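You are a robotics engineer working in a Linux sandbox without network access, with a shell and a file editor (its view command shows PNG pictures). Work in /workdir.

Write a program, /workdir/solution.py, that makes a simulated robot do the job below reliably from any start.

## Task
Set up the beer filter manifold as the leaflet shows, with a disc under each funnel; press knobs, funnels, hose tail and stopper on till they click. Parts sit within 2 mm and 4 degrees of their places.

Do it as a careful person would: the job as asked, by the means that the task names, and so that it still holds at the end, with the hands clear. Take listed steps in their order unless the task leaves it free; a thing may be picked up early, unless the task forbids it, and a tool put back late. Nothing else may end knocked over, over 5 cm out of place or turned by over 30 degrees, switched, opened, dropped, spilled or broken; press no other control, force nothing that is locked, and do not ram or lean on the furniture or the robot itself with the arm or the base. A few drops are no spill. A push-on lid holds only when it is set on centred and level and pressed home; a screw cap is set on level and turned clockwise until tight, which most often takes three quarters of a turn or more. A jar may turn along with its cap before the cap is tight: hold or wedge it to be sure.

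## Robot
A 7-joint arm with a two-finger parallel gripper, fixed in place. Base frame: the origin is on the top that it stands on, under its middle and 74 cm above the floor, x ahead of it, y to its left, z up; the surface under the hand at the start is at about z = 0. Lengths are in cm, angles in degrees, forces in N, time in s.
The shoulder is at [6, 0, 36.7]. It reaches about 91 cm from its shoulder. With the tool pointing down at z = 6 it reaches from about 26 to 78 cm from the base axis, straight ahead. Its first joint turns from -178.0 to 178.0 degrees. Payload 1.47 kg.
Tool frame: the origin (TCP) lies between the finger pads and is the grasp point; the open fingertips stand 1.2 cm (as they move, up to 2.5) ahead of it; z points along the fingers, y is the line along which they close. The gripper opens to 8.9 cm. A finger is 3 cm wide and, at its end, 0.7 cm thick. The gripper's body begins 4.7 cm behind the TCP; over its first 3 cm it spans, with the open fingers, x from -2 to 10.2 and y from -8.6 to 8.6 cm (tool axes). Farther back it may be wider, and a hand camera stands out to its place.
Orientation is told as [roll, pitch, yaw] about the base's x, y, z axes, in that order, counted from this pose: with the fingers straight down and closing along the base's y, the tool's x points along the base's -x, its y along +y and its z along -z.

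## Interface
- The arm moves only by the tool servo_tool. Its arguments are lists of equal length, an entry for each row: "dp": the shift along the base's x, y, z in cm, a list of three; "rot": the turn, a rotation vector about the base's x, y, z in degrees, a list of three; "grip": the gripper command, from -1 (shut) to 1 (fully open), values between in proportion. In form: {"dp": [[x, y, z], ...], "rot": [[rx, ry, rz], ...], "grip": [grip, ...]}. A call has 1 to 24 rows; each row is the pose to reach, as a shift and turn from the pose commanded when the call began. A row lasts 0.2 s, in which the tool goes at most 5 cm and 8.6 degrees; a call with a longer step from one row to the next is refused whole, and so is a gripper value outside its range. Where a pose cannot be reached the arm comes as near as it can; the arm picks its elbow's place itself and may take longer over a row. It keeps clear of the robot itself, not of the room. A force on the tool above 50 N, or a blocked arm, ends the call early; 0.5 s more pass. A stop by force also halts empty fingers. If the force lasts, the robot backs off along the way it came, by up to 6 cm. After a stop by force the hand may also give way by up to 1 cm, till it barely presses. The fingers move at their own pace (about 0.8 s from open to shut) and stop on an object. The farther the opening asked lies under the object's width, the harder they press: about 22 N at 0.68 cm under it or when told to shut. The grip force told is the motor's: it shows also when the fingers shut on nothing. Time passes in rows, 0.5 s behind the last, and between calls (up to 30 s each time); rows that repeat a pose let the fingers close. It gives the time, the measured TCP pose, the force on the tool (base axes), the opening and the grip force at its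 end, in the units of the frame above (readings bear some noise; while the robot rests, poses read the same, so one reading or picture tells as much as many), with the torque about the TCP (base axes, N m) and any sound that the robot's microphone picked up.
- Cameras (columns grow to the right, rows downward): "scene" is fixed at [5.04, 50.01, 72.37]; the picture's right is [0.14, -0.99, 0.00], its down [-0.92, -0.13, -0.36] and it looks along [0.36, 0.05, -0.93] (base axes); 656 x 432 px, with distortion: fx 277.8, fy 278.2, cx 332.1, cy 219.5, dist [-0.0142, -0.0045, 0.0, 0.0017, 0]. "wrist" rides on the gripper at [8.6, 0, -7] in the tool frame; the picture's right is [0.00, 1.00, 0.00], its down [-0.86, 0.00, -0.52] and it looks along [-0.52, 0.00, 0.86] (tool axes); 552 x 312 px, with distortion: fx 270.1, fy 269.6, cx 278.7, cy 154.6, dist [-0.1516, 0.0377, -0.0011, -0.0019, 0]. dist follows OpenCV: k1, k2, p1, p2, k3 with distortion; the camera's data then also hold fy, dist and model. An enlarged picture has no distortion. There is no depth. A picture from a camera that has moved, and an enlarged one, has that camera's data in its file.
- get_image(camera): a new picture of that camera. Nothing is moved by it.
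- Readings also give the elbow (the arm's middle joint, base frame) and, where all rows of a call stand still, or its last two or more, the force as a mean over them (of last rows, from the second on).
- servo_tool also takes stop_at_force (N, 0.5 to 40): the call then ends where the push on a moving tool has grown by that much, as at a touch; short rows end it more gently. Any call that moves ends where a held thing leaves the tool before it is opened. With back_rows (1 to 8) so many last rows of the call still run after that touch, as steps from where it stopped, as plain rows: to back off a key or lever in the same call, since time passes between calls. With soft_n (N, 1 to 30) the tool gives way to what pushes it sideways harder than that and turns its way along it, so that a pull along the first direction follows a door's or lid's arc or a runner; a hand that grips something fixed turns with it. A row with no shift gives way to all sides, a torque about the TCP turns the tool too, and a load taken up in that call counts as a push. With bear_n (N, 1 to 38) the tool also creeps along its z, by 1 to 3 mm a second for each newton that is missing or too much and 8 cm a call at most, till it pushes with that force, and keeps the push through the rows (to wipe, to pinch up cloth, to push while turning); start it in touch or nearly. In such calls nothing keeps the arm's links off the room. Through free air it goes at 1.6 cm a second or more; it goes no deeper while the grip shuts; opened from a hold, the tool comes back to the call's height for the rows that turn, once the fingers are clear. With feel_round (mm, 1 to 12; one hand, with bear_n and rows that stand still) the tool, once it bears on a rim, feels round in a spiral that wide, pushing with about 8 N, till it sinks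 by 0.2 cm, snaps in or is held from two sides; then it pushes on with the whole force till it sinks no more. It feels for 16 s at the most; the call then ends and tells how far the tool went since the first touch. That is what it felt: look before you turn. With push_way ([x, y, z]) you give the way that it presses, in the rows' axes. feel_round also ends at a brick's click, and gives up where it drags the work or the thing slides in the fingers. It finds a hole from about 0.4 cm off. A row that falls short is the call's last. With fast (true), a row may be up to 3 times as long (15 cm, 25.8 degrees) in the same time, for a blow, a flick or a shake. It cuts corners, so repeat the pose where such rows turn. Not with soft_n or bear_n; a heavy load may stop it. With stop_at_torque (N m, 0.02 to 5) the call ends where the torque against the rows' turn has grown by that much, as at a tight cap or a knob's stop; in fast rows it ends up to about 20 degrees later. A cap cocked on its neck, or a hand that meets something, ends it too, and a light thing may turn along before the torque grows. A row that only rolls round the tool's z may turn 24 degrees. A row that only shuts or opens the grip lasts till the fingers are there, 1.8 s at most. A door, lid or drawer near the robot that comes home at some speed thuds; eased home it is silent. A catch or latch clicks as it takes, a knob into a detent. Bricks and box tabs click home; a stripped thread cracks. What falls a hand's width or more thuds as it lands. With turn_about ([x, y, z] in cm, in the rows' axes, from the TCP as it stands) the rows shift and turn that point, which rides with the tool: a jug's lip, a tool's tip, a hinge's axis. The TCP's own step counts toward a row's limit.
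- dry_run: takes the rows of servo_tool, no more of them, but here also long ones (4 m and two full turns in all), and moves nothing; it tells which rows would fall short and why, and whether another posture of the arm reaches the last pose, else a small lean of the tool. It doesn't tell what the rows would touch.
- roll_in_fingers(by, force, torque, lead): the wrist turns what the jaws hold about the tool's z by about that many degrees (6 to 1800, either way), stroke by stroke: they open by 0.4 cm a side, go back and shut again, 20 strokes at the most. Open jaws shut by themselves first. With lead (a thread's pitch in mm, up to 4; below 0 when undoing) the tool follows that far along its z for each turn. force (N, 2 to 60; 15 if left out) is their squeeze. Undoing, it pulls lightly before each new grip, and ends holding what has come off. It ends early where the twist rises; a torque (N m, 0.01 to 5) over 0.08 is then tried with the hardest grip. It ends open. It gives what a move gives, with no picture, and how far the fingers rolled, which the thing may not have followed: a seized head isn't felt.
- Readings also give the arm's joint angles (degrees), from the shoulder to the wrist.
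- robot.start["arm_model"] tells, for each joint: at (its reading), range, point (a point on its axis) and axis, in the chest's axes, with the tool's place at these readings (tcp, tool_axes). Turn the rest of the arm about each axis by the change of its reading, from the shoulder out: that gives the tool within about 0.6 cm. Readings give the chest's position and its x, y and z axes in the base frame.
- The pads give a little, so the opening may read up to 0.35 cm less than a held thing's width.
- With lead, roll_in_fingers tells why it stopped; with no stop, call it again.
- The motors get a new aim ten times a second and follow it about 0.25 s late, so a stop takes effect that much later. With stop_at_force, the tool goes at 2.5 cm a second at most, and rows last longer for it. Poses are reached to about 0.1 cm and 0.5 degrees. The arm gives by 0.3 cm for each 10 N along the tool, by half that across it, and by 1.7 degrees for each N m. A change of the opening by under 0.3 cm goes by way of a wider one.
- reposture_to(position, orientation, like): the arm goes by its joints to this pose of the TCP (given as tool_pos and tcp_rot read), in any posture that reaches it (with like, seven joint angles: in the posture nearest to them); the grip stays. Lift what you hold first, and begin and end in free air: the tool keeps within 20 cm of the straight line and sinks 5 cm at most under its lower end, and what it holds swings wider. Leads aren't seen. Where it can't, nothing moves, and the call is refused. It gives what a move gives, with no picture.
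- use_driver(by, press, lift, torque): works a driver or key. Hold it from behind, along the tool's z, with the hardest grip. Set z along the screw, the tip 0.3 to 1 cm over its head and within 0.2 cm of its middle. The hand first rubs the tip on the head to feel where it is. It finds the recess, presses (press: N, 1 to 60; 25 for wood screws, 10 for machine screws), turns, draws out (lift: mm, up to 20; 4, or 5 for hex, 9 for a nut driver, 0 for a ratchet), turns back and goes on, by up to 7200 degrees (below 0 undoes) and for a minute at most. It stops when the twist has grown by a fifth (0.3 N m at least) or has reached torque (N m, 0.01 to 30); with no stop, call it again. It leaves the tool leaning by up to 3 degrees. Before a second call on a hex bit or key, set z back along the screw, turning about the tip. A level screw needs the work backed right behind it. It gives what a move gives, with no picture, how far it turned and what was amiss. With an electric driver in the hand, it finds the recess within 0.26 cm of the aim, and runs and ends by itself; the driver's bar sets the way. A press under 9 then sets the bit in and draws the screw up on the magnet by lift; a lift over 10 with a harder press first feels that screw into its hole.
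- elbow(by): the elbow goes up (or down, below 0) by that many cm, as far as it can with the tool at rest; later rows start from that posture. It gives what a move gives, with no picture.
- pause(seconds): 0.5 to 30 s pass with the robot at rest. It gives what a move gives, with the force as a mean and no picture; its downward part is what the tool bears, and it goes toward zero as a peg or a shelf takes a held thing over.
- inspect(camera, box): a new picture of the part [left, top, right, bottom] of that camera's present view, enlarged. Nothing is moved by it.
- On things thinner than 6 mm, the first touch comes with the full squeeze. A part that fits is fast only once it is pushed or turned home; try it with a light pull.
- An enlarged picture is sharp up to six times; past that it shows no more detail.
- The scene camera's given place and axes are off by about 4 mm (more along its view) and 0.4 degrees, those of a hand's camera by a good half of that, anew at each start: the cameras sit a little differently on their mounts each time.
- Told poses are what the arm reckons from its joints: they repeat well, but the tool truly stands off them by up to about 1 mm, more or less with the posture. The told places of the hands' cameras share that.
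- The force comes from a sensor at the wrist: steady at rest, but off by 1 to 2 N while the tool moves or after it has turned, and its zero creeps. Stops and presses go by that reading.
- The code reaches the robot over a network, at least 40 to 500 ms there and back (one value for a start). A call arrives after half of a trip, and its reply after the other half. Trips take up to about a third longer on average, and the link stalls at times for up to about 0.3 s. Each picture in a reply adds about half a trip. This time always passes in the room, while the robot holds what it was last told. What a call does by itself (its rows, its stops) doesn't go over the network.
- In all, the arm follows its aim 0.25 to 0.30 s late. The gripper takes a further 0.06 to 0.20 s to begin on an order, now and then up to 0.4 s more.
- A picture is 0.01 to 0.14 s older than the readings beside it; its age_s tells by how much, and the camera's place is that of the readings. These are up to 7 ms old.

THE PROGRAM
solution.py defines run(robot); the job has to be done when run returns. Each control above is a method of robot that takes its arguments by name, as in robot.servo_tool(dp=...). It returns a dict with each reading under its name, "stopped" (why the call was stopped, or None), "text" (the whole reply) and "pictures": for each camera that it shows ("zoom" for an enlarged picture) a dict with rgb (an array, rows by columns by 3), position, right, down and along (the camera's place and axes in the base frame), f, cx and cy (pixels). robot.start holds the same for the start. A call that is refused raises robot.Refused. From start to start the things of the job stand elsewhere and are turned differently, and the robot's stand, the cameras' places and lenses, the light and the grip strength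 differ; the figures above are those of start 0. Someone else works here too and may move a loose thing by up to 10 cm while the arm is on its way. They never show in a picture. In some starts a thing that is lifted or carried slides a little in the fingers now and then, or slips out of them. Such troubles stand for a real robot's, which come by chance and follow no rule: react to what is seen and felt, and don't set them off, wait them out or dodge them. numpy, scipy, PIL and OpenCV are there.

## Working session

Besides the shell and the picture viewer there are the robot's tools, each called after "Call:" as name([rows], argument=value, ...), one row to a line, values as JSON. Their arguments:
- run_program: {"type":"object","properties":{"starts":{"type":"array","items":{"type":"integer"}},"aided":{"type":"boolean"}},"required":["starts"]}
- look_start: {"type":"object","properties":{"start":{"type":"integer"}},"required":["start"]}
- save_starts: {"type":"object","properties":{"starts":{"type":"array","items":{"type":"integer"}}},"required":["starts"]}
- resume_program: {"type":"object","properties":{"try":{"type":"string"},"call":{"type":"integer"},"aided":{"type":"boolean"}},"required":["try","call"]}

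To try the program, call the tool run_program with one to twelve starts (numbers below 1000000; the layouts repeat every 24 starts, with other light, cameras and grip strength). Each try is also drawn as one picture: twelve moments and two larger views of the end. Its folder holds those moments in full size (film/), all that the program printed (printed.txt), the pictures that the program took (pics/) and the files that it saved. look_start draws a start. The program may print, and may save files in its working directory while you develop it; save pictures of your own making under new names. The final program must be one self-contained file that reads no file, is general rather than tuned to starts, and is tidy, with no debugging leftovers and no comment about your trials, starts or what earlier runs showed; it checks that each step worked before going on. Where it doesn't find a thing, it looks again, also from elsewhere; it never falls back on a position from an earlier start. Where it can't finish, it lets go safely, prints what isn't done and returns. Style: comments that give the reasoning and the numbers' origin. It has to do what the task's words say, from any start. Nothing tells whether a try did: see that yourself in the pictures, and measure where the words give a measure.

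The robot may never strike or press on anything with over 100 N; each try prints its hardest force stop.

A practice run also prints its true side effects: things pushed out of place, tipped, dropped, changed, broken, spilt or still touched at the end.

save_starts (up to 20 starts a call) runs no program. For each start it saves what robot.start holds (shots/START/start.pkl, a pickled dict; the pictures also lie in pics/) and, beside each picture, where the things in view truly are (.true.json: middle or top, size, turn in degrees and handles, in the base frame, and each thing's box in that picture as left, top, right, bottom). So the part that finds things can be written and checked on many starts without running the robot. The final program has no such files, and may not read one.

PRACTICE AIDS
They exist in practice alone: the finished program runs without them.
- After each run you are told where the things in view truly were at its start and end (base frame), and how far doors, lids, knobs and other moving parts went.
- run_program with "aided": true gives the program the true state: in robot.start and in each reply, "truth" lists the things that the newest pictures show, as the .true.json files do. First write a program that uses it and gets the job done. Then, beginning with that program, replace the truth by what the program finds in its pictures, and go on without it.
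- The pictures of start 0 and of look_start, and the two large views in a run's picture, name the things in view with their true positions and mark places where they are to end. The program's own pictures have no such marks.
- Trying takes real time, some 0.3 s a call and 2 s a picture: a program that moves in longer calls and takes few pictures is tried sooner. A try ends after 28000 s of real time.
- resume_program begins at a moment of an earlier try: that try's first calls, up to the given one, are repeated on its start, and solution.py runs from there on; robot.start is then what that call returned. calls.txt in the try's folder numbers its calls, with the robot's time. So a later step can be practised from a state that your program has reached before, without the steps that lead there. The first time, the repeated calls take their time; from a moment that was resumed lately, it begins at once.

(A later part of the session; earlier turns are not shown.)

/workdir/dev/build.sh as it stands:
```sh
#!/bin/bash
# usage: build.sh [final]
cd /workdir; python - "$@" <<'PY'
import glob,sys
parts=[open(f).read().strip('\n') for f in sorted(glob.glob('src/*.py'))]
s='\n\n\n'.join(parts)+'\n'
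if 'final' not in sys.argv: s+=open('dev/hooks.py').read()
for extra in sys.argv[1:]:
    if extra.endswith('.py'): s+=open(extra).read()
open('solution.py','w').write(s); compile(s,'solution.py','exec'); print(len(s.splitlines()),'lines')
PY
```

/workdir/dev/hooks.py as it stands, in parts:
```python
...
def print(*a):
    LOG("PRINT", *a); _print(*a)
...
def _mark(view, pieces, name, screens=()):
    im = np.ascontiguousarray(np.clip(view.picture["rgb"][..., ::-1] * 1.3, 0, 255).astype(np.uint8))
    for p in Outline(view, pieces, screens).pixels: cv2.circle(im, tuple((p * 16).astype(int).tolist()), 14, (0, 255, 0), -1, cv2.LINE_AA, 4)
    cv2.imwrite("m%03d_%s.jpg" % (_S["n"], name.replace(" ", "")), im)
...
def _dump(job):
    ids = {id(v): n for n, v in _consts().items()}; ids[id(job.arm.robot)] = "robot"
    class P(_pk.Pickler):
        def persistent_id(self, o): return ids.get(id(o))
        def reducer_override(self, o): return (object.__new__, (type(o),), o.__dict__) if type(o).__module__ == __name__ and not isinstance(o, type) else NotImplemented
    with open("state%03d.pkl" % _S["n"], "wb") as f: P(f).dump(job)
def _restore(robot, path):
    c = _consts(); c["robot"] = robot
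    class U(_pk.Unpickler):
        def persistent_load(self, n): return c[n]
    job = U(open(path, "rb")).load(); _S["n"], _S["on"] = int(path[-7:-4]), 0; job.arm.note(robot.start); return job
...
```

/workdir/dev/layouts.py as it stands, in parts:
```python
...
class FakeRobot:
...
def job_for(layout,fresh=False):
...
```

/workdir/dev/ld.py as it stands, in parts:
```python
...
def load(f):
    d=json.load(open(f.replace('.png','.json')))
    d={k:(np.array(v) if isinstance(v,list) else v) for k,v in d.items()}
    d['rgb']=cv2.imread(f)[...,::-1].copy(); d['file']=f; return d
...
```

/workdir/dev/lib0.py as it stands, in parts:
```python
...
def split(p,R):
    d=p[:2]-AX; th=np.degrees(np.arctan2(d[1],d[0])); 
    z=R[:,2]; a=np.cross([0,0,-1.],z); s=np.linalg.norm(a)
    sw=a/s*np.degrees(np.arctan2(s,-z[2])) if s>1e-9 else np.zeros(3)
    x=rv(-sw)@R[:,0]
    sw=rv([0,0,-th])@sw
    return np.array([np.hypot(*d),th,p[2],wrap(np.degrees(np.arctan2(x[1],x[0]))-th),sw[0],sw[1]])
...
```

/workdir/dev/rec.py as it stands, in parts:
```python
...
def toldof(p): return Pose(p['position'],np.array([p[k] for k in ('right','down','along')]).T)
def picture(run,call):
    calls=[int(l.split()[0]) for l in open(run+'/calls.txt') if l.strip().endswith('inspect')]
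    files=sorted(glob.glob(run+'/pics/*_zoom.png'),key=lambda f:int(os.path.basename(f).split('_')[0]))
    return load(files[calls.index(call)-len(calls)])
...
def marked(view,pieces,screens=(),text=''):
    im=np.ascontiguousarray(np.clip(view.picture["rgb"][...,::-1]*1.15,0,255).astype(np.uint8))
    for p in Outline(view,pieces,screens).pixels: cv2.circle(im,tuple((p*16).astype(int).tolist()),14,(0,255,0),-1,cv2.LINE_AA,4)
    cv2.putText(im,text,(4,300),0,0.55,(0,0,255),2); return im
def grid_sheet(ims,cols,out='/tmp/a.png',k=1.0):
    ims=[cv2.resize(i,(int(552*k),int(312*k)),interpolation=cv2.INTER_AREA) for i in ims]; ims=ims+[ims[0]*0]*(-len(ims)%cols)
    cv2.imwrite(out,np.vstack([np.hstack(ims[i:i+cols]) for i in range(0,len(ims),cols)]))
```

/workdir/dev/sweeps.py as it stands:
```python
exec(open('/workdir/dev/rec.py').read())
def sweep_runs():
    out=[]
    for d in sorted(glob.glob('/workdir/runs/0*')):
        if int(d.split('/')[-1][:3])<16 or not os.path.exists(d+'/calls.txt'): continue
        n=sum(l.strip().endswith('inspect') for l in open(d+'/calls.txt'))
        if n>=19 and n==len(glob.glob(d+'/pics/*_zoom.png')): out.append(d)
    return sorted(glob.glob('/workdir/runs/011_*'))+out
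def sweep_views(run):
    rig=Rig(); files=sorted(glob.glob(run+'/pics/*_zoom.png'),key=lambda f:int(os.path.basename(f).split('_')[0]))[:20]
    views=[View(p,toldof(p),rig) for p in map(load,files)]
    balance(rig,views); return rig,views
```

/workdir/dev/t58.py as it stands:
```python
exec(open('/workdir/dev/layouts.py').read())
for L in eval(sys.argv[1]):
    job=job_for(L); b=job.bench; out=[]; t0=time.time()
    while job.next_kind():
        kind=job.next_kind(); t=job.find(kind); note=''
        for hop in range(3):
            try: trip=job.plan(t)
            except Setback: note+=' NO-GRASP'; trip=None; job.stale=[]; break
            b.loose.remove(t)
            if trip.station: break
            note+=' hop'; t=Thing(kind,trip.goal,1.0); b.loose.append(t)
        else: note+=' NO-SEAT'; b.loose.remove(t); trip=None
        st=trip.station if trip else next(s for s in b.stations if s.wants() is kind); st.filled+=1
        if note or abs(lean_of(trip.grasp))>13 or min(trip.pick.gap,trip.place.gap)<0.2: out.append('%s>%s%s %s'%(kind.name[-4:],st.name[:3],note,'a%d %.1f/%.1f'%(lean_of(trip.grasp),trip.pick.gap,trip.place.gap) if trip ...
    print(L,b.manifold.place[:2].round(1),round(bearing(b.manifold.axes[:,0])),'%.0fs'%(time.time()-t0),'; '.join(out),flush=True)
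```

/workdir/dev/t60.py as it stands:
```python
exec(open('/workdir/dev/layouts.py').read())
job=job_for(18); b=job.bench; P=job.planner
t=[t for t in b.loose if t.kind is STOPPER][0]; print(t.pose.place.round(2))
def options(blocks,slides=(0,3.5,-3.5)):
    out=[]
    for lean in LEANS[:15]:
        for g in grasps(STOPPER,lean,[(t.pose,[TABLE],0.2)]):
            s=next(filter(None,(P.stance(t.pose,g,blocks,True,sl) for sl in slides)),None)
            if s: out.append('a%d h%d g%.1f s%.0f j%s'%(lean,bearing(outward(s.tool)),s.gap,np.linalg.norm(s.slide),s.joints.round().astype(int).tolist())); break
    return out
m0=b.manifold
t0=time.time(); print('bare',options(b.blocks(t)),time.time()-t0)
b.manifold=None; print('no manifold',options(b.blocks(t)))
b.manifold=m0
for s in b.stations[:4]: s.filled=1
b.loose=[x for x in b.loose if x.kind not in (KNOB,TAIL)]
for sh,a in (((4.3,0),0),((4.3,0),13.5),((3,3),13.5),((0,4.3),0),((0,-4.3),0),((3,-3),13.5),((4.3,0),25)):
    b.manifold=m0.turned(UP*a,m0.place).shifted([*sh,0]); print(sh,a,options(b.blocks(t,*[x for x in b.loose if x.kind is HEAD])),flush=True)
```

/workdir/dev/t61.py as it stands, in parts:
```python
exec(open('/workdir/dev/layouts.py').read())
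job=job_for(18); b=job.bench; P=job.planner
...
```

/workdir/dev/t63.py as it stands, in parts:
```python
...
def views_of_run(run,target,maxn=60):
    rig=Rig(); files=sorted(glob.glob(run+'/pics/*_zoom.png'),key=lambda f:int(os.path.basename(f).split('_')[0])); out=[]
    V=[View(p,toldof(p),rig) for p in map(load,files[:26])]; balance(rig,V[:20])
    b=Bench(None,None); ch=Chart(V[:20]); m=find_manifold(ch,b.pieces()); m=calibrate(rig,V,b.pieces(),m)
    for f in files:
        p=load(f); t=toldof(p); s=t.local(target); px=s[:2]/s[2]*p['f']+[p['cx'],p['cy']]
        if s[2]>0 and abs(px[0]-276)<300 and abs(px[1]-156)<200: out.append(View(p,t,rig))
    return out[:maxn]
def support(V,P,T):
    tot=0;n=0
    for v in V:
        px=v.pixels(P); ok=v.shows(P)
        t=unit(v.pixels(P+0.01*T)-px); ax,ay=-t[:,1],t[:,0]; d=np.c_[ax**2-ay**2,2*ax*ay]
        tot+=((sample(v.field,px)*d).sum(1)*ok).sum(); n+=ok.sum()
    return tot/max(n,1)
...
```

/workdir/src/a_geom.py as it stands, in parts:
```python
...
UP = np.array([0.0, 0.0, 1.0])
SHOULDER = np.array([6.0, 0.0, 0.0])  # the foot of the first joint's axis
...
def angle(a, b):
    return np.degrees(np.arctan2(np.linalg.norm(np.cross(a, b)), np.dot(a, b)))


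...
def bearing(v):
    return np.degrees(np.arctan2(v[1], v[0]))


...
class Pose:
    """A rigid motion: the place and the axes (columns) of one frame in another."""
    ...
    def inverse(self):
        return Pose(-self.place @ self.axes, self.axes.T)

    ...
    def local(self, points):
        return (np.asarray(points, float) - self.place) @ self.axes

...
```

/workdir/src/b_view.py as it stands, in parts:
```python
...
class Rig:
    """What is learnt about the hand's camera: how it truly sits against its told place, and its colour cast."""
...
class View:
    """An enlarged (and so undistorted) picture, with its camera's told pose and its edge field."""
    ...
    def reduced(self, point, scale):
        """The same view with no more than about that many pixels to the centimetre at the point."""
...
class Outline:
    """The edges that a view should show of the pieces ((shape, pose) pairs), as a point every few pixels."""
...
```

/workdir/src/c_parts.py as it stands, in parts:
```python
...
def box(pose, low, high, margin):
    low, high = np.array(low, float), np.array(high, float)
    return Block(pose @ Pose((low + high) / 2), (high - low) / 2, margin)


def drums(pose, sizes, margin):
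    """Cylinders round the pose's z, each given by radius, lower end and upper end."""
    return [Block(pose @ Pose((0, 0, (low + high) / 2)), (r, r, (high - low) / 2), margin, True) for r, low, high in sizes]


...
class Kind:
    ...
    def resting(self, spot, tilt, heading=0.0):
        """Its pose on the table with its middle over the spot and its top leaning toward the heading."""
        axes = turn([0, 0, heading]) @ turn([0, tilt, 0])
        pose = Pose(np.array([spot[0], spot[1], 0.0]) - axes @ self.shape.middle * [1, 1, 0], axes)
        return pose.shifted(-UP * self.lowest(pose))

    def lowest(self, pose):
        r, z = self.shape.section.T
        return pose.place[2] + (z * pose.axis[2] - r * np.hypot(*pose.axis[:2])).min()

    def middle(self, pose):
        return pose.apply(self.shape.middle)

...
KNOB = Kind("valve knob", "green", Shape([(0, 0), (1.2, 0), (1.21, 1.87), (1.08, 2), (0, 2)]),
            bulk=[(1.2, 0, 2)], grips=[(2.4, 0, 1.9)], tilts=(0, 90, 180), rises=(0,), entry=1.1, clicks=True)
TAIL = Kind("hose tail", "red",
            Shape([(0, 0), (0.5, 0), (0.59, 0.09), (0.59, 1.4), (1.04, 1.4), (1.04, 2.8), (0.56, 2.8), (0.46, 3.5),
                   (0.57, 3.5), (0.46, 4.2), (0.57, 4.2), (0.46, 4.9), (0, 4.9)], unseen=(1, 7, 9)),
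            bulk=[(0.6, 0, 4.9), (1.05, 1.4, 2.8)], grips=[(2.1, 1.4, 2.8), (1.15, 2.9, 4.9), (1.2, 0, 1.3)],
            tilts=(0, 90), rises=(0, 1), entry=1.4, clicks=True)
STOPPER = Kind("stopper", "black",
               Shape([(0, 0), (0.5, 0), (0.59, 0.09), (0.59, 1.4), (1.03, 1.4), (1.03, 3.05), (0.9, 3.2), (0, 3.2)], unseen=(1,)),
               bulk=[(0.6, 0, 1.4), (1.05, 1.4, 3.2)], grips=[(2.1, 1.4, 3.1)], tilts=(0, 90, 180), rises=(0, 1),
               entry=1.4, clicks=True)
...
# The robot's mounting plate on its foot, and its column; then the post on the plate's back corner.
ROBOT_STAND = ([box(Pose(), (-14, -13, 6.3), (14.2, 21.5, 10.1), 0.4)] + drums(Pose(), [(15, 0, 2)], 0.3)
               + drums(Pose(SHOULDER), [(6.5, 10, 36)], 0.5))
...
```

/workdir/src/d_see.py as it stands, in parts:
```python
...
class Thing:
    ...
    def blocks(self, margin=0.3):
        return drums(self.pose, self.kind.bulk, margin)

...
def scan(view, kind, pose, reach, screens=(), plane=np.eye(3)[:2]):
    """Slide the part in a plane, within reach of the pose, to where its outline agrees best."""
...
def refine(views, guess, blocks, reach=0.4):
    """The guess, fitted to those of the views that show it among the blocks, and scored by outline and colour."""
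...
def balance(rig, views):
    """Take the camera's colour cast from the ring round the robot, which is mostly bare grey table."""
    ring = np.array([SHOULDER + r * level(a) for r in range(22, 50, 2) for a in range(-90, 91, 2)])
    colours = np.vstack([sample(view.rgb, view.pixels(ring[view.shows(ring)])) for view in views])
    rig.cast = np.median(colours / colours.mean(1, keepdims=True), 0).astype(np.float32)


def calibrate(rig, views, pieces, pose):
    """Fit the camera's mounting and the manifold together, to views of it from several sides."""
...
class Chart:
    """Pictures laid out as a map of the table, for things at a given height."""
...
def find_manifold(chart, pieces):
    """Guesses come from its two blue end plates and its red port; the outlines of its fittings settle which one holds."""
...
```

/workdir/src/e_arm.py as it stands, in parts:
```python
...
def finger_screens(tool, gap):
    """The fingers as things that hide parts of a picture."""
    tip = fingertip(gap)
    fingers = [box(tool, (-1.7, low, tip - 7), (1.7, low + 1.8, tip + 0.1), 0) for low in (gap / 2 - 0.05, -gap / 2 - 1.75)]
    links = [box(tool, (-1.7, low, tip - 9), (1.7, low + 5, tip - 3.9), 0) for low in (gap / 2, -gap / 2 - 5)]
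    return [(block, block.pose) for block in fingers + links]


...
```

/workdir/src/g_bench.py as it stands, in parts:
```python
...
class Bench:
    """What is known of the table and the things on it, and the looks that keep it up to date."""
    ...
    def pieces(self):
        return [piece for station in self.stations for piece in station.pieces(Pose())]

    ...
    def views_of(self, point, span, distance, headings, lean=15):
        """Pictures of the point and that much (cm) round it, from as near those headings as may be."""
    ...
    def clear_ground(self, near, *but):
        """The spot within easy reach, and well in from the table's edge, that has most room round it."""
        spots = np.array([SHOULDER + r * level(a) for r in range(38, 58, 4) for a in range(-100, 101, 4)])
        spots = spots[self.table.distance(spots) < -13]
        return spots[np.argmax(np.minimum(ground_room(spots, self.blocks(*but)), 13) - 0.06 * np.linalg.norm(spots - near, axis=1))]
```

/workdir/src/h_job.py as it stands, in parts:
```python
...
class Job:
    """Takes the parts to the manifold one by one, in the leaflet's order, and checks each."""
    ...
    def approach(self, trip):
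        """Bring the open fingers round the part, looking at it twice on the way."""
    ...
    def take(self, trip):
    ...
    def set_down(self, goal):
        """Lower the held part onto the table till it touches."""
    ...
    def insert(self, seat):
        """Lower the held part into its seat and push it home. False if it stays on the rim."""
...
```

View /tmp/a.png

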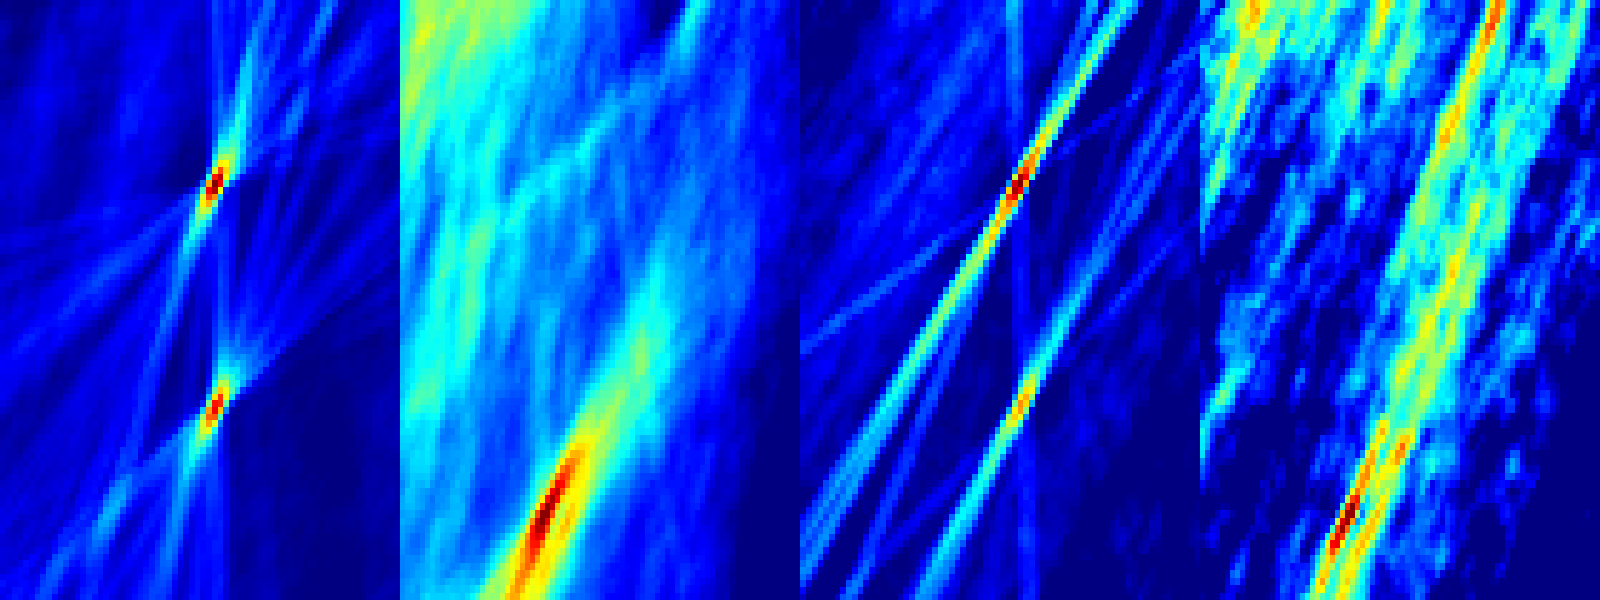

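```bash
cd /workdir && cat > dev/t64.py <<'E'
exec(open('/workdir/dev/t63.py').read().split("if __name__")[0])
RUN={int(r.split('start')[1])%24:r for r in sorted(glob.glob('/workdir/runs/03[678]_start*'))}
ims=[]
for L in range(24):
    rig,V=sweep_views(RUN[L]); b=Bench(None,None); ch=Chart(V); m=find_manifold(ch,b.pieces()); m=calibrate(rig,V,b.pieces(),m)
    def best(f,xs): 
        s=[f(x) for x in xs]; return '%.1f(%.2f)'%(xs[np.argmax(s)],max(s))
    ys=np.linspace(-11,19,30); xs=np.linspace(-5,12,30); a=np.radians(np.linspace(-80,80,30))
    print(L,'front',best(lambda x:support(V,np.c_[x+0*ys,ys,10.2+0*ys],np.tile([0,1.,0],(30,1))),np.arange(12.7,16,0.05)),
      'low',best(lambda x:support(V,np.c_[x+0*ys,ys,6.85+0*ys],np.tile([0,1.,0],(30,1))),np.arange(12,15,0.05)),
      'left',best(lambda y:support(V,np.c_[xs,y+0*xs,10.2+0*xs],np.tile([1,0.,0],(30,1))),np.arange(19.5,24,0.05)),
      'right',best(lambda y:support(V,np.c_[xs,y+0*xs,10.2+0*xs],np.tile([1,0.,0],(30,1))),np.arange(-15,-11.5,0.05)),
      'foot',best(lambda r:support(V,np.c_[r*np.cos(a),r*np.sin(a),0*a],np.c_[-np.sin(a),np.cos(a),0*a]),np.arange(9.5,17,0.1)),flush=True)
    if L%4==0:
        for v in (V[4],V[10],V[16]):
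            ims.append(np.clip(255*(v.picture['rgb'][...,::-1]/255.)**0.55*1.2,0,255).astype(np.uint8))
grid_sheet(ims,3,k=0.8)
E
OMP_NUM_THREADS=1 python dev/t64.py
```

```text
0 front 13.8(0.88) low 13.8(0.64) left 21.7(0.67) right -13.0(0.95) foot 11.4(0.13)
1 front 13.9(0.81) low 13.9(0.66) left 21.6(0.81) right -13.0(0.98) foot 11.5(0.15)
2 front 13.7(0.75) low 13.8(0.57) left 21.5(0.62) right -13.1(0.95) foot 10.9(0.11)
3 front 13.9(0.74) low 13.9(0.60) left 21.6(0.88) right -13.0(0.98) foot 11.1(0.14)
4 front 13.8(0.79) low 13.8(0.60) left 21.7(0.67) right -12.9(0.98) foot 10.8(0.14)
5 front 13.8(0.72) low 13.8(0.57) left 21.8(0.78) right -12.9(0.98) foot 10.9(0.10)
6 front 13.8(0.74) low 13.8(0.54) left 21.7(0.57) right -12.9(0.93) foot 11.4(0.11)
7 front 13.9(0.87) low 13.9(0.75) left 21.7(0.76) right -12.9(0.99) foot 11.5(0.16)
8 front 13.9(0.84) low 13.9(0.70) left 21.5(0.89) right -13.0(0.99) foot 11.5(0.16)
9 front 13.9(0.83) low 13.8(0.62) left 21.7(0.73) right -13.0(0.98) foot 11.4(0.15)
10 front 13.9(0.76) low 13.9(0.63) left 21.6(0.74) right -13.1(0.98) foot 11.0(0.12)
11 front 13.7(0.80) low 13.7(0.60) left 21.6(0.71) right -13.0(0.96) foot 11.4(0.15)
12 front 13.9(0.78) low 13.9(0.61) left 21.5(0.64) right -13.1(0.98) foot 11.5(0.12)
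13 front 13.8(0.75) low 13.8(0.59) left 22.8(0.61) right -13.0(0.95) foot 11.0(0.14)
14 front 13.8(0.89) low 13.8(0.72) left 21.7(0.65) right -13.0(0.96) foot 11.0(0.14)
15 front 13.9(0.80) low 13.9(0.60) left 21.6(0.72) right -13.0(0.99) foot 11.6(0.14)
16 front 13.9(0.73) low 13.9(0.55) left 21.6(0.74) right -13.0(0.98) foot 11.4(0.11)
17 front 13.8(0.83) low 13.8(0.68) left 21.6(0.79) right -13.0(0.99) foot 11.4(0.14)
18 front 13.7(0.88) low 13.8(0.70) left 21.7(0.78) right -12.9(0.99) foot 10.8(0.13)
19 front 13.8(0.87) low 13.8(0.78) left 21.7(0.82) right -12.9(0.98) foot 11.4(0.15)
20 front 14.0(0.85) low 14.0(0.67) left 21.6(0.76) right -13.1(0.99) foot 11.6(0.16)
21 front 13.8(0.76) low 13.8(0.57) left 21.8(0.60) right -12.8(0.98) foot 10.9(0.15)
22 front 13.8(0.85) low 13.9(0.59) left 22.8(0.70) right -13.0(0.91) foot 10.9(0.14)
23 front 13.9(0.76) low 13.9(0.57) left 21.6(0.62) right -13.0(0.98) foot 11.6(0.14)
```

View /tmp/a.png

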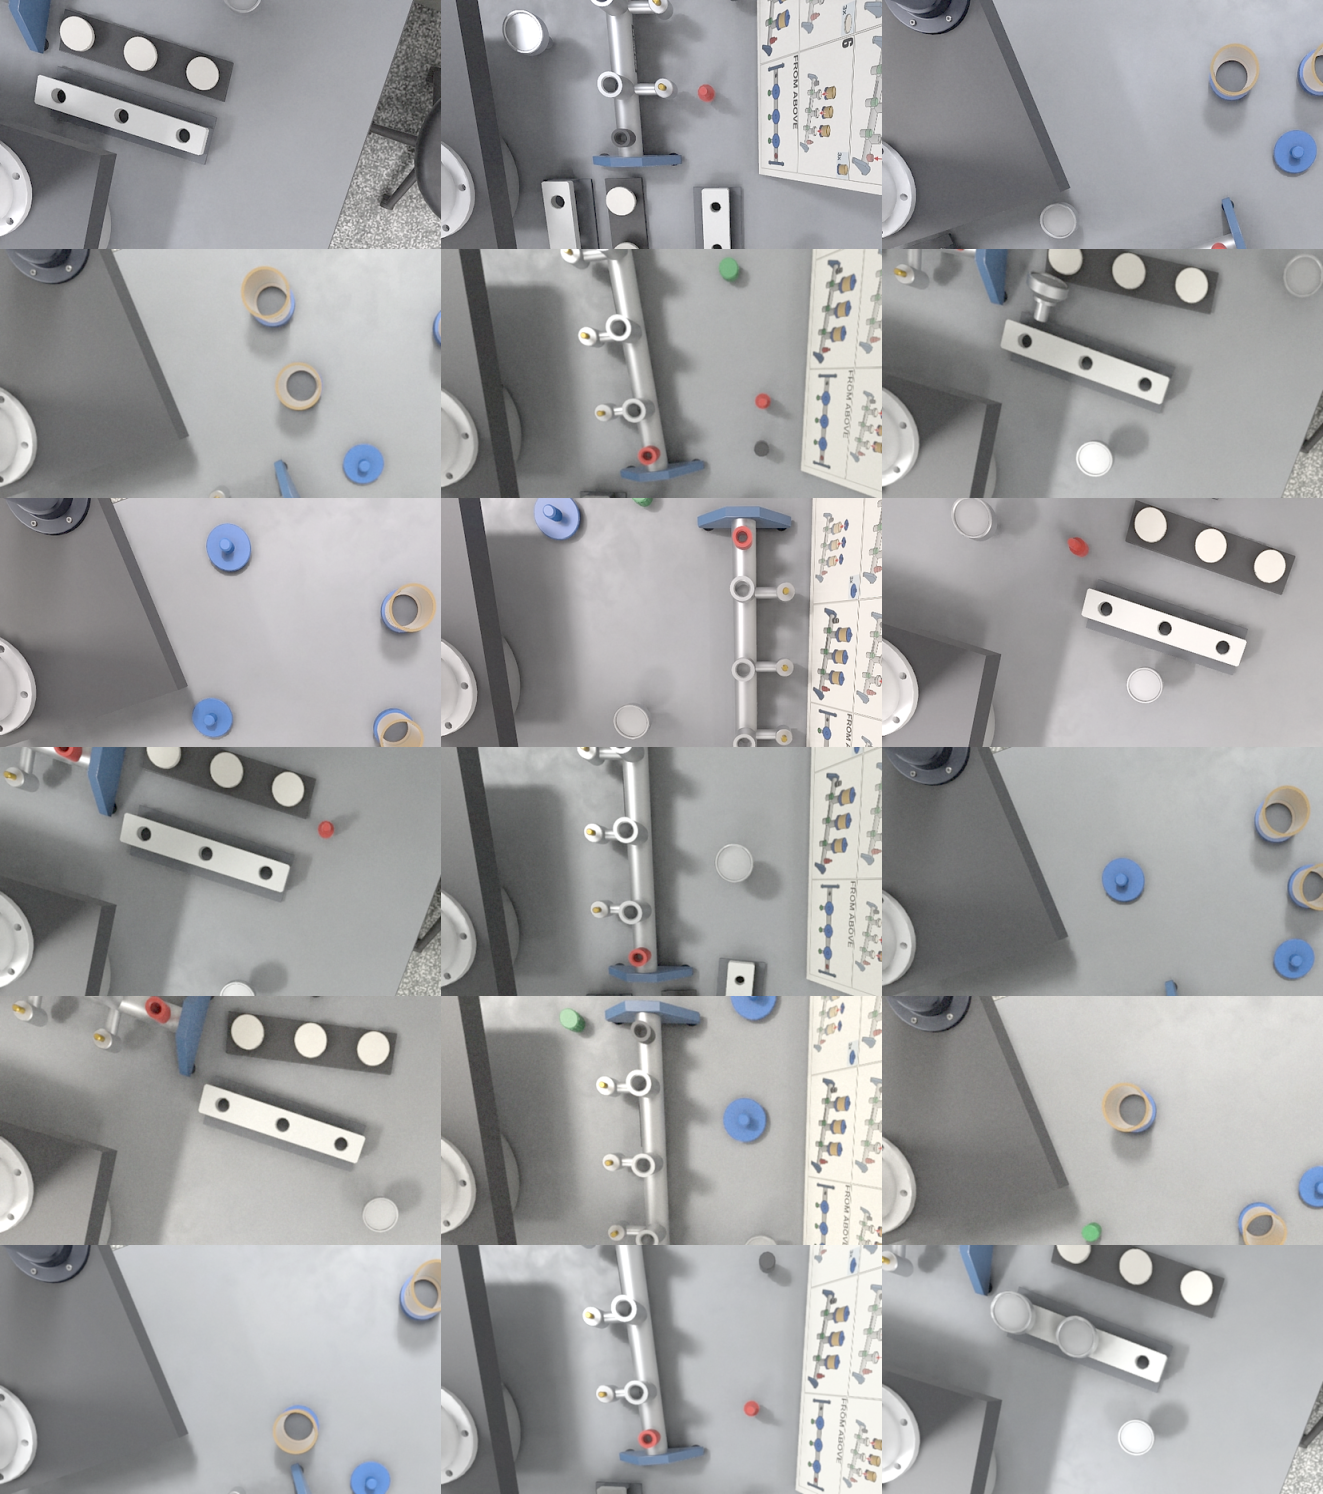

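```bash
cd /workdir && python - <<'E'
import sys; sys.path.insert(0,'dev'); from sub import sub
sub('c_parts.py',("""ROBOT_STAND = ([box(Pose(), (-14, -13, 6.3), (14.2, 21.5, 10.1), 0.4)] + drums(Pose(), [(15, 0, 2)], 0.3)""",
"""ROBOT_STAND = ([box(Pose(), (-14, -13, 6.8), (13.85, 21.65, 10.2), 0.2)] + drums(Pose(), [(11.2, 0, 6.8)], 0.3)"""))
E
OMP_NUM_THREADS=1 python dev/t58.py "[18,22]"
```

```text
18 [25.1 10.2] -91 77s knob>rig a-25 5.8/0.8; pper>bla NO-GRASP 
22 [22.6 21.2] -104 64s knob>rig a-25 5.1/0.3; tail>red a-25 4.5/0.9; head>rig a-25 0.1/2.6
```

```bash
cd /workdir && OMP_NUM_THREADS=1 timeout 560 python dev/t60.py; python - <<'E'
import pickle
s=pickle.load(open('/workdir/shots/0/start.pkl','rb')); print(s['arm_model']['range'])
E
```

```text
[15.52 -2.52  0.  ]
bare [] 3.5929641723632812
no manifold ['a-25 h10 g1.1 s3 j[0, -15, 0, 170, -6, 50, -6]', 'a-40 h10 g1.9 s3 j[2, 4, 0, 154, -6, 61, -3]']
(4.3, 0) 0 []
(4.3, 0) 13.5 []
(3, 3) 13.5 ['a-25 h-30 g0.3 s4 j[-24, -12, 0, 167, 3, 49, 3]', 'a-40 h-30 g0.1 s4 j[-25, 5, 0, 154, 3, 62, 2]']
(0, 4.3) 0 []
(0, -4.3) 0 []
(3, -3) 13.5 []
(4.3, 0) 25 ['a-25 h-10 g0.3 s3 j[-12, -14, 0, 169, -1, 50, -1]', 'a-40 h-10 g0.5 s0 j[-12, 2, 0, 158, -1, 60, -1]']
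[[-175.0, 175.0], [-116.0, 118.0], [-175.0, 175.0], [-3.0, 181.0], [-175.0, 175.0], [-95.0, 178.0], [-175.0, 175.0]]
```

Call:
save_starts(starts=[12,13,14,15,16,17,18,19,20,21,22,23])

```text
shots/12: start.pkl, pics/000_scene.true.json, pics/000_wrist.true.json
shots/13: start.pkl, pics/000_scene.true.json, pics/000_wrist.true.json
shots/14: start.pkl, pics/000_scene.true.json, pics/000_wrist.true.json
shots/15: start.pkl, pics/000_scene.true.json, pics/000_wrist.true.json
shots/16: start.pkl, pics/000_scene.true.json, pics/000_wrist.true.json
shots/17: start.pkl, pics/000_scene.true.json, pics/000_wrist.true.json
shots/18: start.pkl, pics/000_scene.true.json, pics/000_wrist.true.json
shots/19: start.pkl, pics/000_scene.true.json, pics/000_wrist.true.json
shots/20: start.pkl, pics/000_scene.true.json, pics/000_wrist.true.json
shots/21: start.pkl, pics/000_scene.true.json, pics/000_wrist.true.json
shots/22: start.pkl, pics/000_scene.true.json, pics/000_wrist.true.json
shots/23: start.pkl, pics/000_scene.true.json, pics/000_wrist.true.json
```

```bash
cd /workdir && cat > dev/t65.py <<'E'
import json,glob
def truth(L):
    out={}
    for f in glob.glob('/workdir/shots/%d/pics/*.true.json'%L):
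        for t in json.load(open(f))['things']: out[(t['name'],tuple(t['centre']))]=t
    return list(out.values())
if __name__=='__main__':
    for L in range(24):
        T=truth(L)
        print(L,len(T),[(t['name'][-7:],t['centre'],t['tilt']) for t in T if t['tilt'] or 'stop' in t['name'] or 'tail' in t['name'] or (t['foot_top_z'][0]>0.1 and 'disc' not in t['name'] and 'leaf' not in t['name'])])
E
python dev/t65.py
```

```text
0 16 []
1 16 [('er head', [20.1, -29.6, 3.2], 0)]
2 16 [('er head', [22.7, -19.7, 3.7], 0)]
3 16 [('er head', [23.1, -41.5, 1.9], 75)]
4 16 [('er head', [27.3, -13.3, 2.0], 70)]
5 16 []
6 16 []
7 16 []
8 16 []
9 16 []
10 16 [('er head', [12.6, -26.1, 3.7], 0)]
11 16 []
12 16 [('se tail', [30.6, -34.8, 2.5], 0)]
13 16 []
14 16 [('er head', [20.5, -14.0, 1.9], 75)]
15 16 [('er head', [23.0, -13.0, 3.7], 0)]
16 16 []
17 16 []
18 16 []
19 16 []
20 16 [('er head', [24.2, -11.7, 3.7], 0), ('er head', [23.8, -19.7, 3.7], 0)]
21 16 []
22 16 [('er head', [20.5, -22.1, 3.7], 0)]
23 16 [('er head', [25.7, -13.4, 1.7], 68)]
```

```bash
cd /workdir && cat > dev/t66.py <<'E'
exec(open('/workdir/dev/layouts.py').read())
def best_crop(run,target,span,size=138,n=2):
    files=sorted(glob.glob(run+'/pics/*_zoom.png'),key=lambda f:int(os.path.basename(f).split('_')[0]))[:20]; out=[]
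    for f in files:
        p=load(f); t=toldof(p); s=t.local(target); px=s[:2]/s[2]*p['f']+[p['cx'],p['cy']]; k=p['f']/s[2]
        if s[2]>0 and abs(px[0]-276)<255 and abs(px[1]-156)<135:
            z=size/2/(span*k); M=np.array([[z,0,size/2-z*px[0]],[0,z,size/2-z*px[1]]])
            out.append((angle(t.place-target,UP),cv2.warpAffine(np.clip(255*(p['rgb'][...,::-1]/255.)**0.6*1.15,0,255).astype(np.uint8),M,(size,size),flags=cv2.INTER_CUBIC)))
    out.sort(key=lambda x:-x[0]); out=[o[1] for o in out] or [np.zeros((size,size,3),np.uint8)]
    return [out[0],out[-1]][:n]
if __name__=='__main__':
    rows=[]
    for L in range(24):
        b=job_for(L).bench; ims=[]
        for kind,n in ((STOPPER,2),(KNOB,1),(TAIL,1)):
            for t in [t for t in b.loose if t.kind is kind]: ims+=best_crop(RUN[L],t.middle,3,n=n)
        ims+=[np.zeros((138,138,3),np.uint8)]*(6-len(ims)); row=np.hstack(ims); s=[t for t in b.loose if t.kind is STOPPER]
        cv2.putText(row,'%d %s'%(L,'z%.1f t%d %.2f'%(s[0].middle[2],s[0].tilt,s[0].score) if s else ''),(3,16),0,0.55,(0,0,255),2); rows.append(row)
    cv2.imwrite('/tmp/a.png',np.hstack([np.vstack(rows[:12]),np.vstack(rows[12:])]))
E
OMP_NUM_THREADS=1 python dev/t66.py
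```

```text
(no output)
```

View /tmp/a.png

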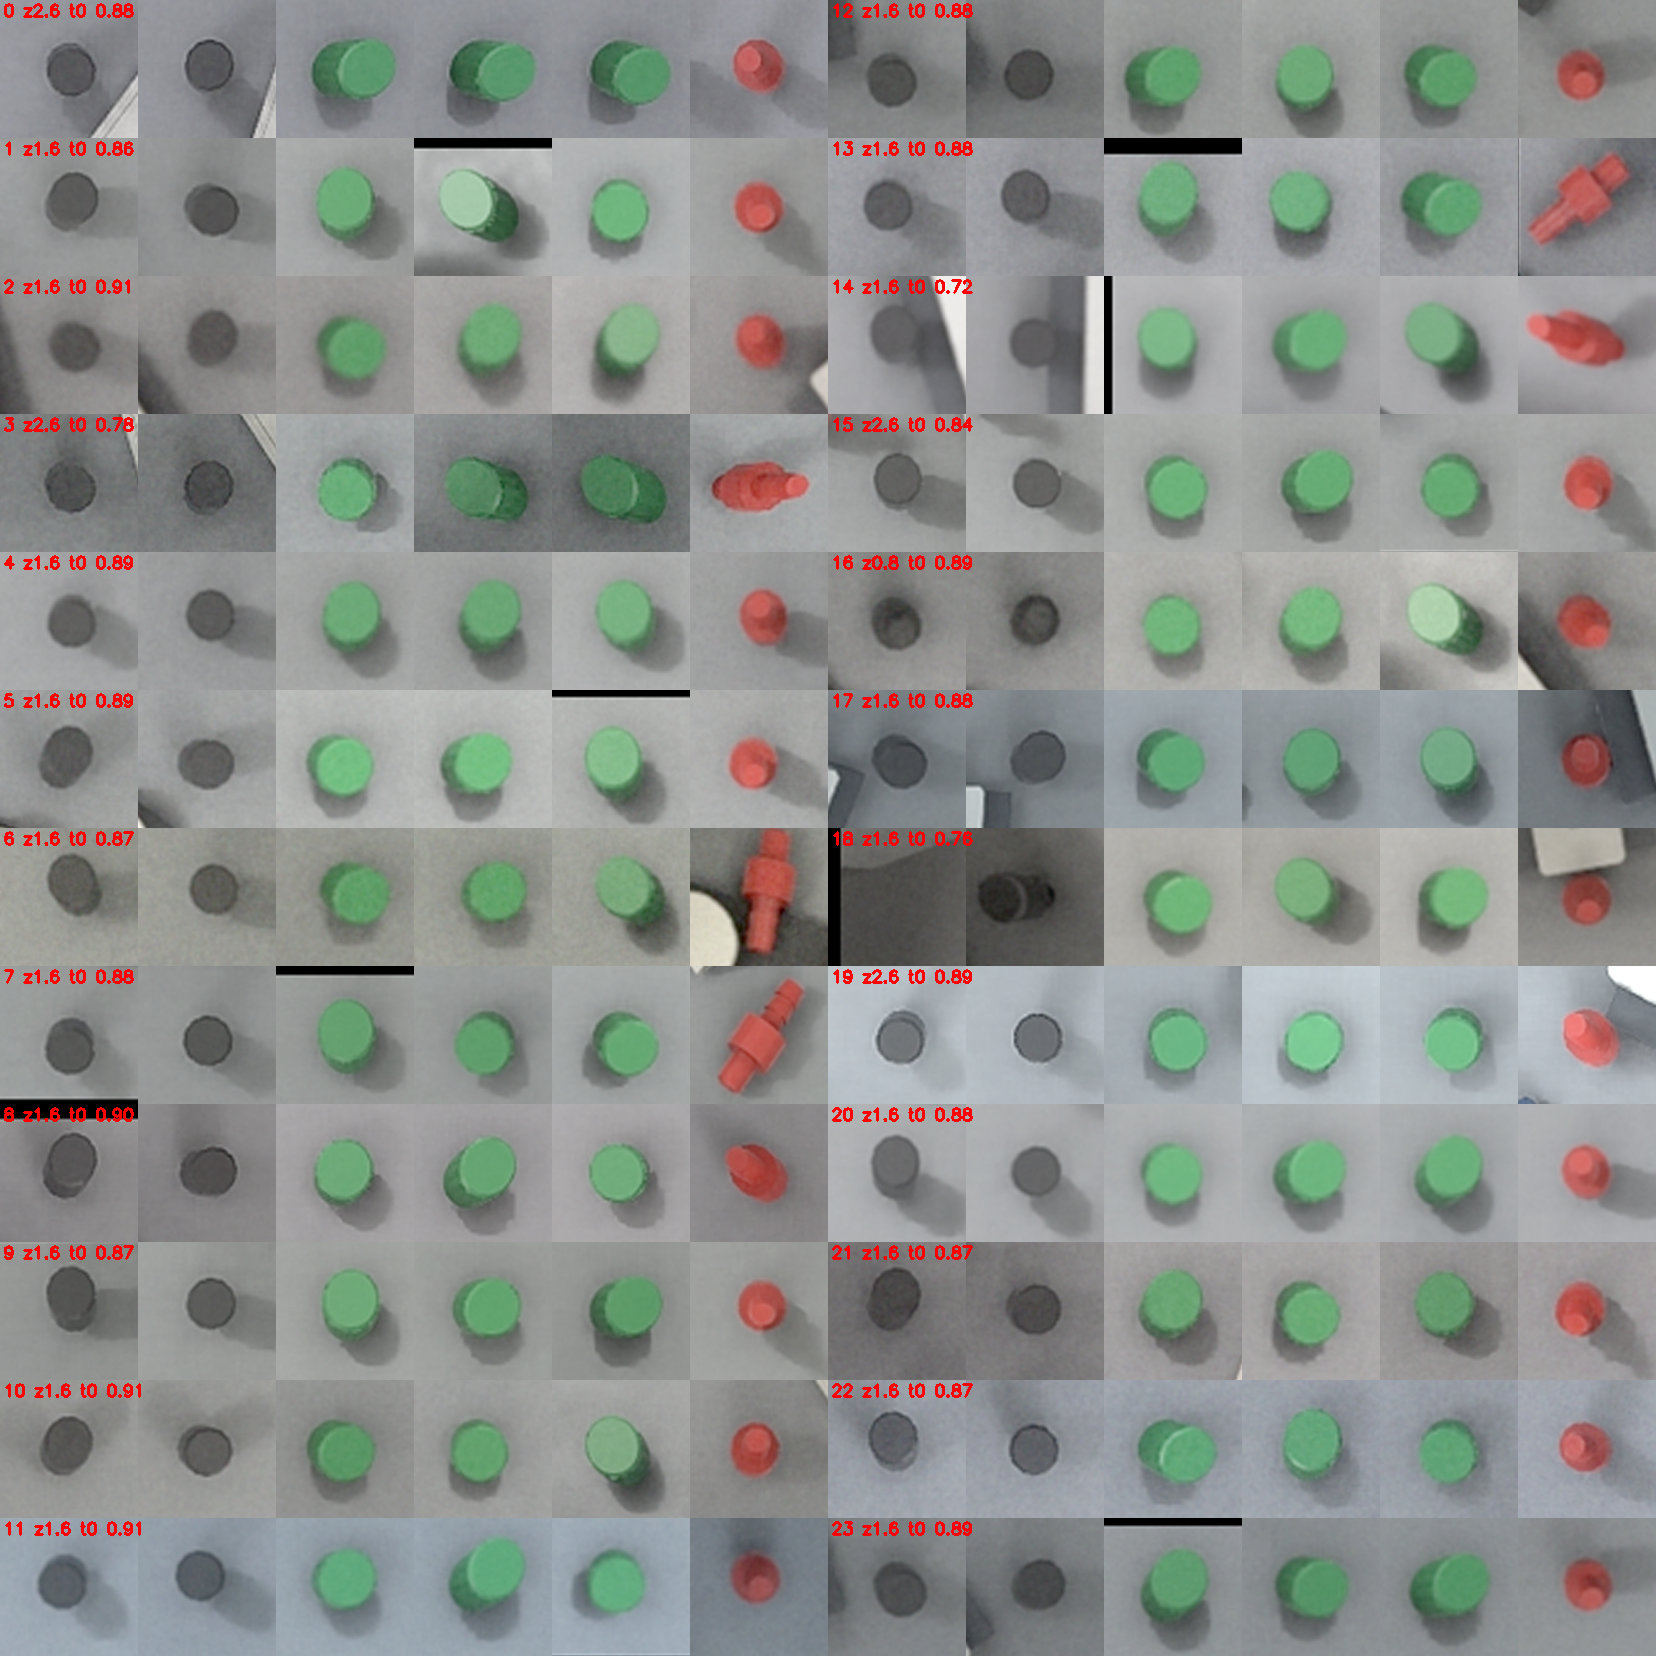

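```bash
cd /workdir && git status 2>/dev/null | head -3; grep -n "ROBOT_STAND = " src/c_parts.py; cat > dev/t67.py <<'E'
exec(open('/workdir/dev/layouts.py').read())
def run_views(run):
    calls=[int(l.split()[0]) for l in open(run+'/calls.txt') if l.strip().endswith('inspect')]
    files=sorted(glob.glob(run+'/pics/*_zoom.png'),key=lambda f:int(os.path.basename(f).split('_')[0]))
    rig=Rig(); V=[View(p,toldof(p),rig) for p in map(load,files[:26])]; balance(rig,V[:20])
    b=Bench(None,None); m=find_manifold(Chart(V[:20]),b.pieces()); m=calibrate(rig,V[:20],b.pieces(),m); m=calibrate(rig,V,b.pieces(),m)
    return rig,list(zip(calls,files))
MOUNT=Job(FakeRobot()).arm.mount
def looks_at(rig,cf,target,gap,n=2):
    out=[]
    for c,f in cf[26:]:
        p=load(f); t=toldof(p); s=t.local(target); px=s[:2]/s[2]*p['f']+[p['cx'],p['cy']]
        if 0<s[2]<24 and abs(px[0]-276)<100 and abs(px[1]-156)<80 and p['f']>500:
            out.append((c,View(p,t,rig,finger_screens(t@MOUNT.inverse(),gap))))
            if len(out)==n: break
    return out
if __name__=='__main__':
    ims=[]
    for L,run in ((16,'runs/038_start16'),(17,'runs/038_start17'),(5,'runs/037_start53')):
        t=[t for t in job_for(L).bench.loose if t.kind is STOPPER][0]; rig,cf=run_views(run)
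        for c,v in looks_at(rig,cf,t.middle,3.4):
            for tilt in (0,180):
                g=scan(v.reduced(t.middle,12),STOPPER,STOPPER.resting(t.middle,tilt),1.5); r=refine([v],g,[]); o=Outline(v,[(STOPPER.shape,r.pose)])
                txt='L%d #%d t%d s%.2f low%.2f w%.0f'%(L,c,tilt,r.score,STOPPER.lowest(r.pose),o.weights.sum()); print(txt); ims.append(marked(v,[(STOPPER.shape,r.pose)],text=txt))
    grid_sheet(ims,4,k=0.75)
E
OMP_NUM_THREADS=1 python dev/t67.py
```

```text
171:ROBOT_STAND = ([box(Pose(), (-14, -13, 6.8), (13.85, 21.65, 10.2), 0.2)] + drums(Pose(), [(11.2, 0, 6.8)], 0.3)
L16 #245 t0 s0.48 low-1.08 w133
L16 #245 t180 s0.77 low0.14 w147
L16 #248 t0 s0.44 low-1.14 w133
L16 #248 t180 s0.80 low0.04 w154
L17 #213 t0 s0.70 low0.20 w132
L17 #213 t180 s0.54 low1.51 w147
L17 #216 t0 s0.71 low0.15 w133
L17 #216 t180 s0.31 low0.03 w153
L5 #217 t0 s0.76 low0.14 w132
L5 #217 t180 s0.56 low1.43 w148
L5 #220 t0 s0.75 low0.15 w174
L5 #220 t180 s0.24 low1.03 w158
```

View /tmp/a.png

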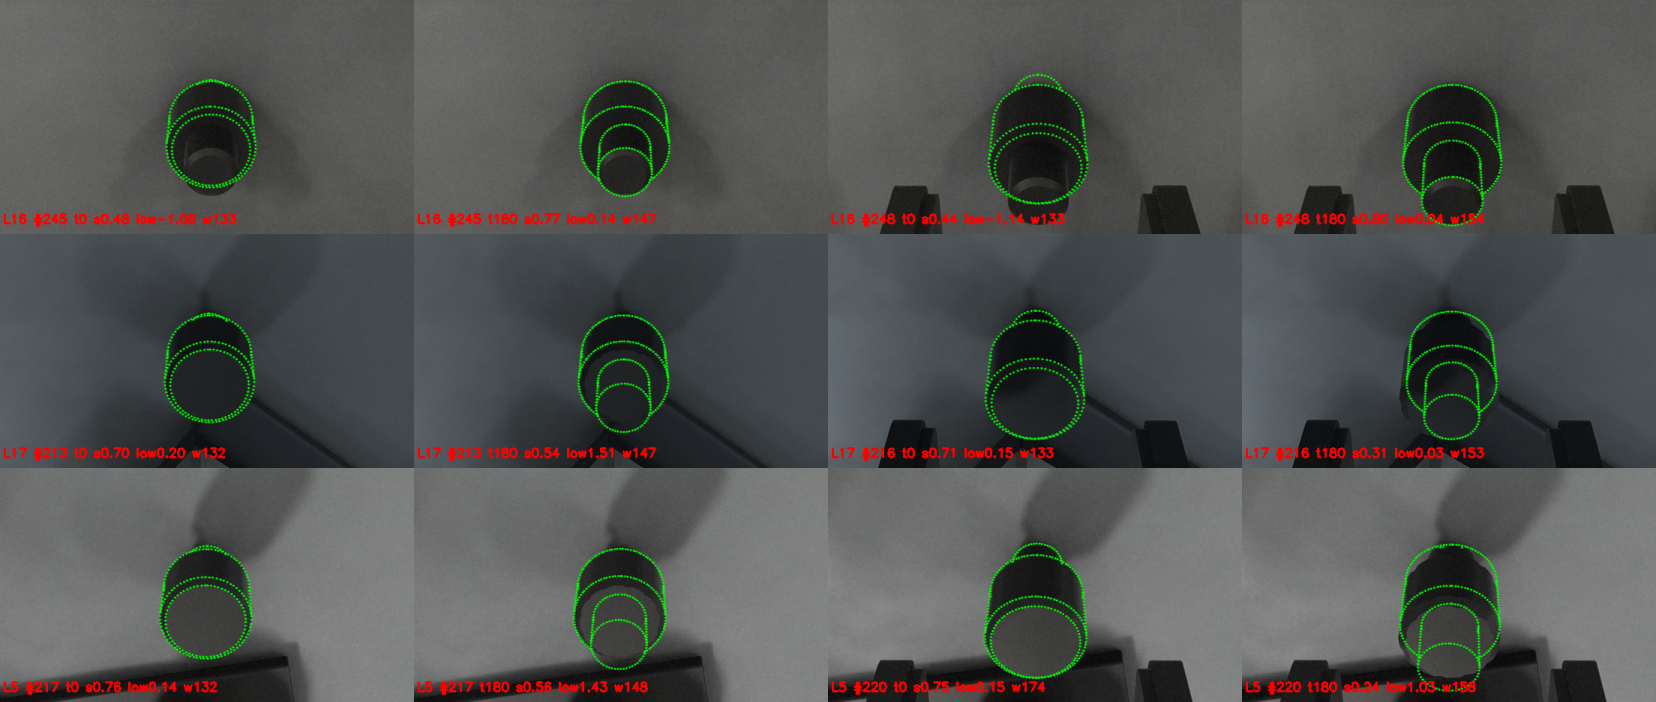

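```bash
cd /workdir && ls runs/037_start55/state*.pkl | head -4; head -8 runs/037_start55/log.txt | cut -c1-700; sed -n 1,3p runs/037_start55/calls.txt; cat > dev/x11.py <<'E'
def experiment(robot):
    job = _restore(robot, STATE); arm, bench = job.arm, job.bench
    t = [t for t in bench.loose if t.kind is KNOB][0]; spot = bench.clear_ground(t.middle, t)
    for tilt in (90, 180):
        trips = (job.planner.trip(t, KNOB.resting(spot, tilt, bearing(SHOULDER - spot) + s), [], bench.blocks(t)) for s in (0, 70, -70, 180))
        trip = next(filter(None, trips)); LOG("trip", tilt, angle(trip.grasp.tool.axis, -UP))
        job.approach(trip); job.take(trip); job.set_down(trip.goal); t = bench.loose[-1]
        LOG("left", t.middle, t.tilt)
        for h, d in ((0, 17), (90, 17), (-70, 38), (70, 38)):
            v = bench.views_of(t.middle, 2.4 if d < 30 else 15, d, [bearing(spot - SHOULDER) + h])[0]
            r = refine([v], scan(v.reduced(t.middle, 12), KNOB, t.pose, 1.5), []); LOG("VIEW", tilt, h, d, r.score, r.tilt, r.middle); _mark(v, [], "knob") if 0 else None
    _dump(job)
E
```

```text
runs/037_start55/state001.pkl
runs/037_start55/state072.pkl
runs/037_start55/state107.pkl
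runs/037_start55/state140.pkl
[   1    1s #1] survey
[ 140  113s #72]   manifold [25.14, 18.56, 0.0] -95.94 rig [-0.12, -0.29, 0.28] [0.03, 0.02, 0.18] racks 11
[ 140  113s #72]   found nnel[55.2, 42.7, 0.0]:0.94 nnel[27.7, 46.5, 0.0]:0.94 nnel[55.6, 55.3, 0.0]:0.92 lid[45.2, 11.6, 0.0]:0.96 lid[35.6, 67.2, 0.0]:0.95 lid[37.6, 50.0, 0.0]:0.95 disc[32.1, -25.1, 1.8]:0.99 disc[31.0, -9.1, 1.8]:0.99 disc[31.5, -17.1, 1.8]:0.98 knob[37.5, 15.2, 0.0]:0.91 knob[44.6, 20.9, 0.0]:0.91 knob[13.4, 53.3, 0.0]:0.90 tail[50.6, -12.5, 1.0]:0.64t89 head[30.9, -39.8, 0.0]:0.82 head[44.6, -30.1, 0.0]:0.81 head[13.7, -31.5, 0.0]:0.73 pper[45.2, 4.6, 0.0]:0.87
[ 141  113s #72] PLAN valve knob [37.54, 15.24, 0.0] t0 -> left valve a0 w2.4 tip [0.0, 0.25] gaps 3.67 0.78
[ 147  120s #78]   seat True 0.73 d [0.01, -0.03]
[ 151  128s #84]   look 0.9 d [0.11, -0.02, 0.0] tilt 0.0 low 0.0 along% -0.11
[ 153  133s #87]   look 0.85 d [-0.01, -0.01, 0.0] tilt 0.0 low 0.0 along% 0.15
[ 158  144s #94]   took err [-0.04, -0.03, 0.0] gap 2.41 F [0.1, 0.2, -0.2]
1 1.3 s servo_tool
2 4.6 s reposture_to
3 8.0 s reposture_to
```

```bash
cd /workdir && sed -i '1i STATE = "/workdir/runs/037_start55/state072.pkl"' dev/x11.py && dev/build.sh dev/x11.py
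```

```text
2050 lines
```

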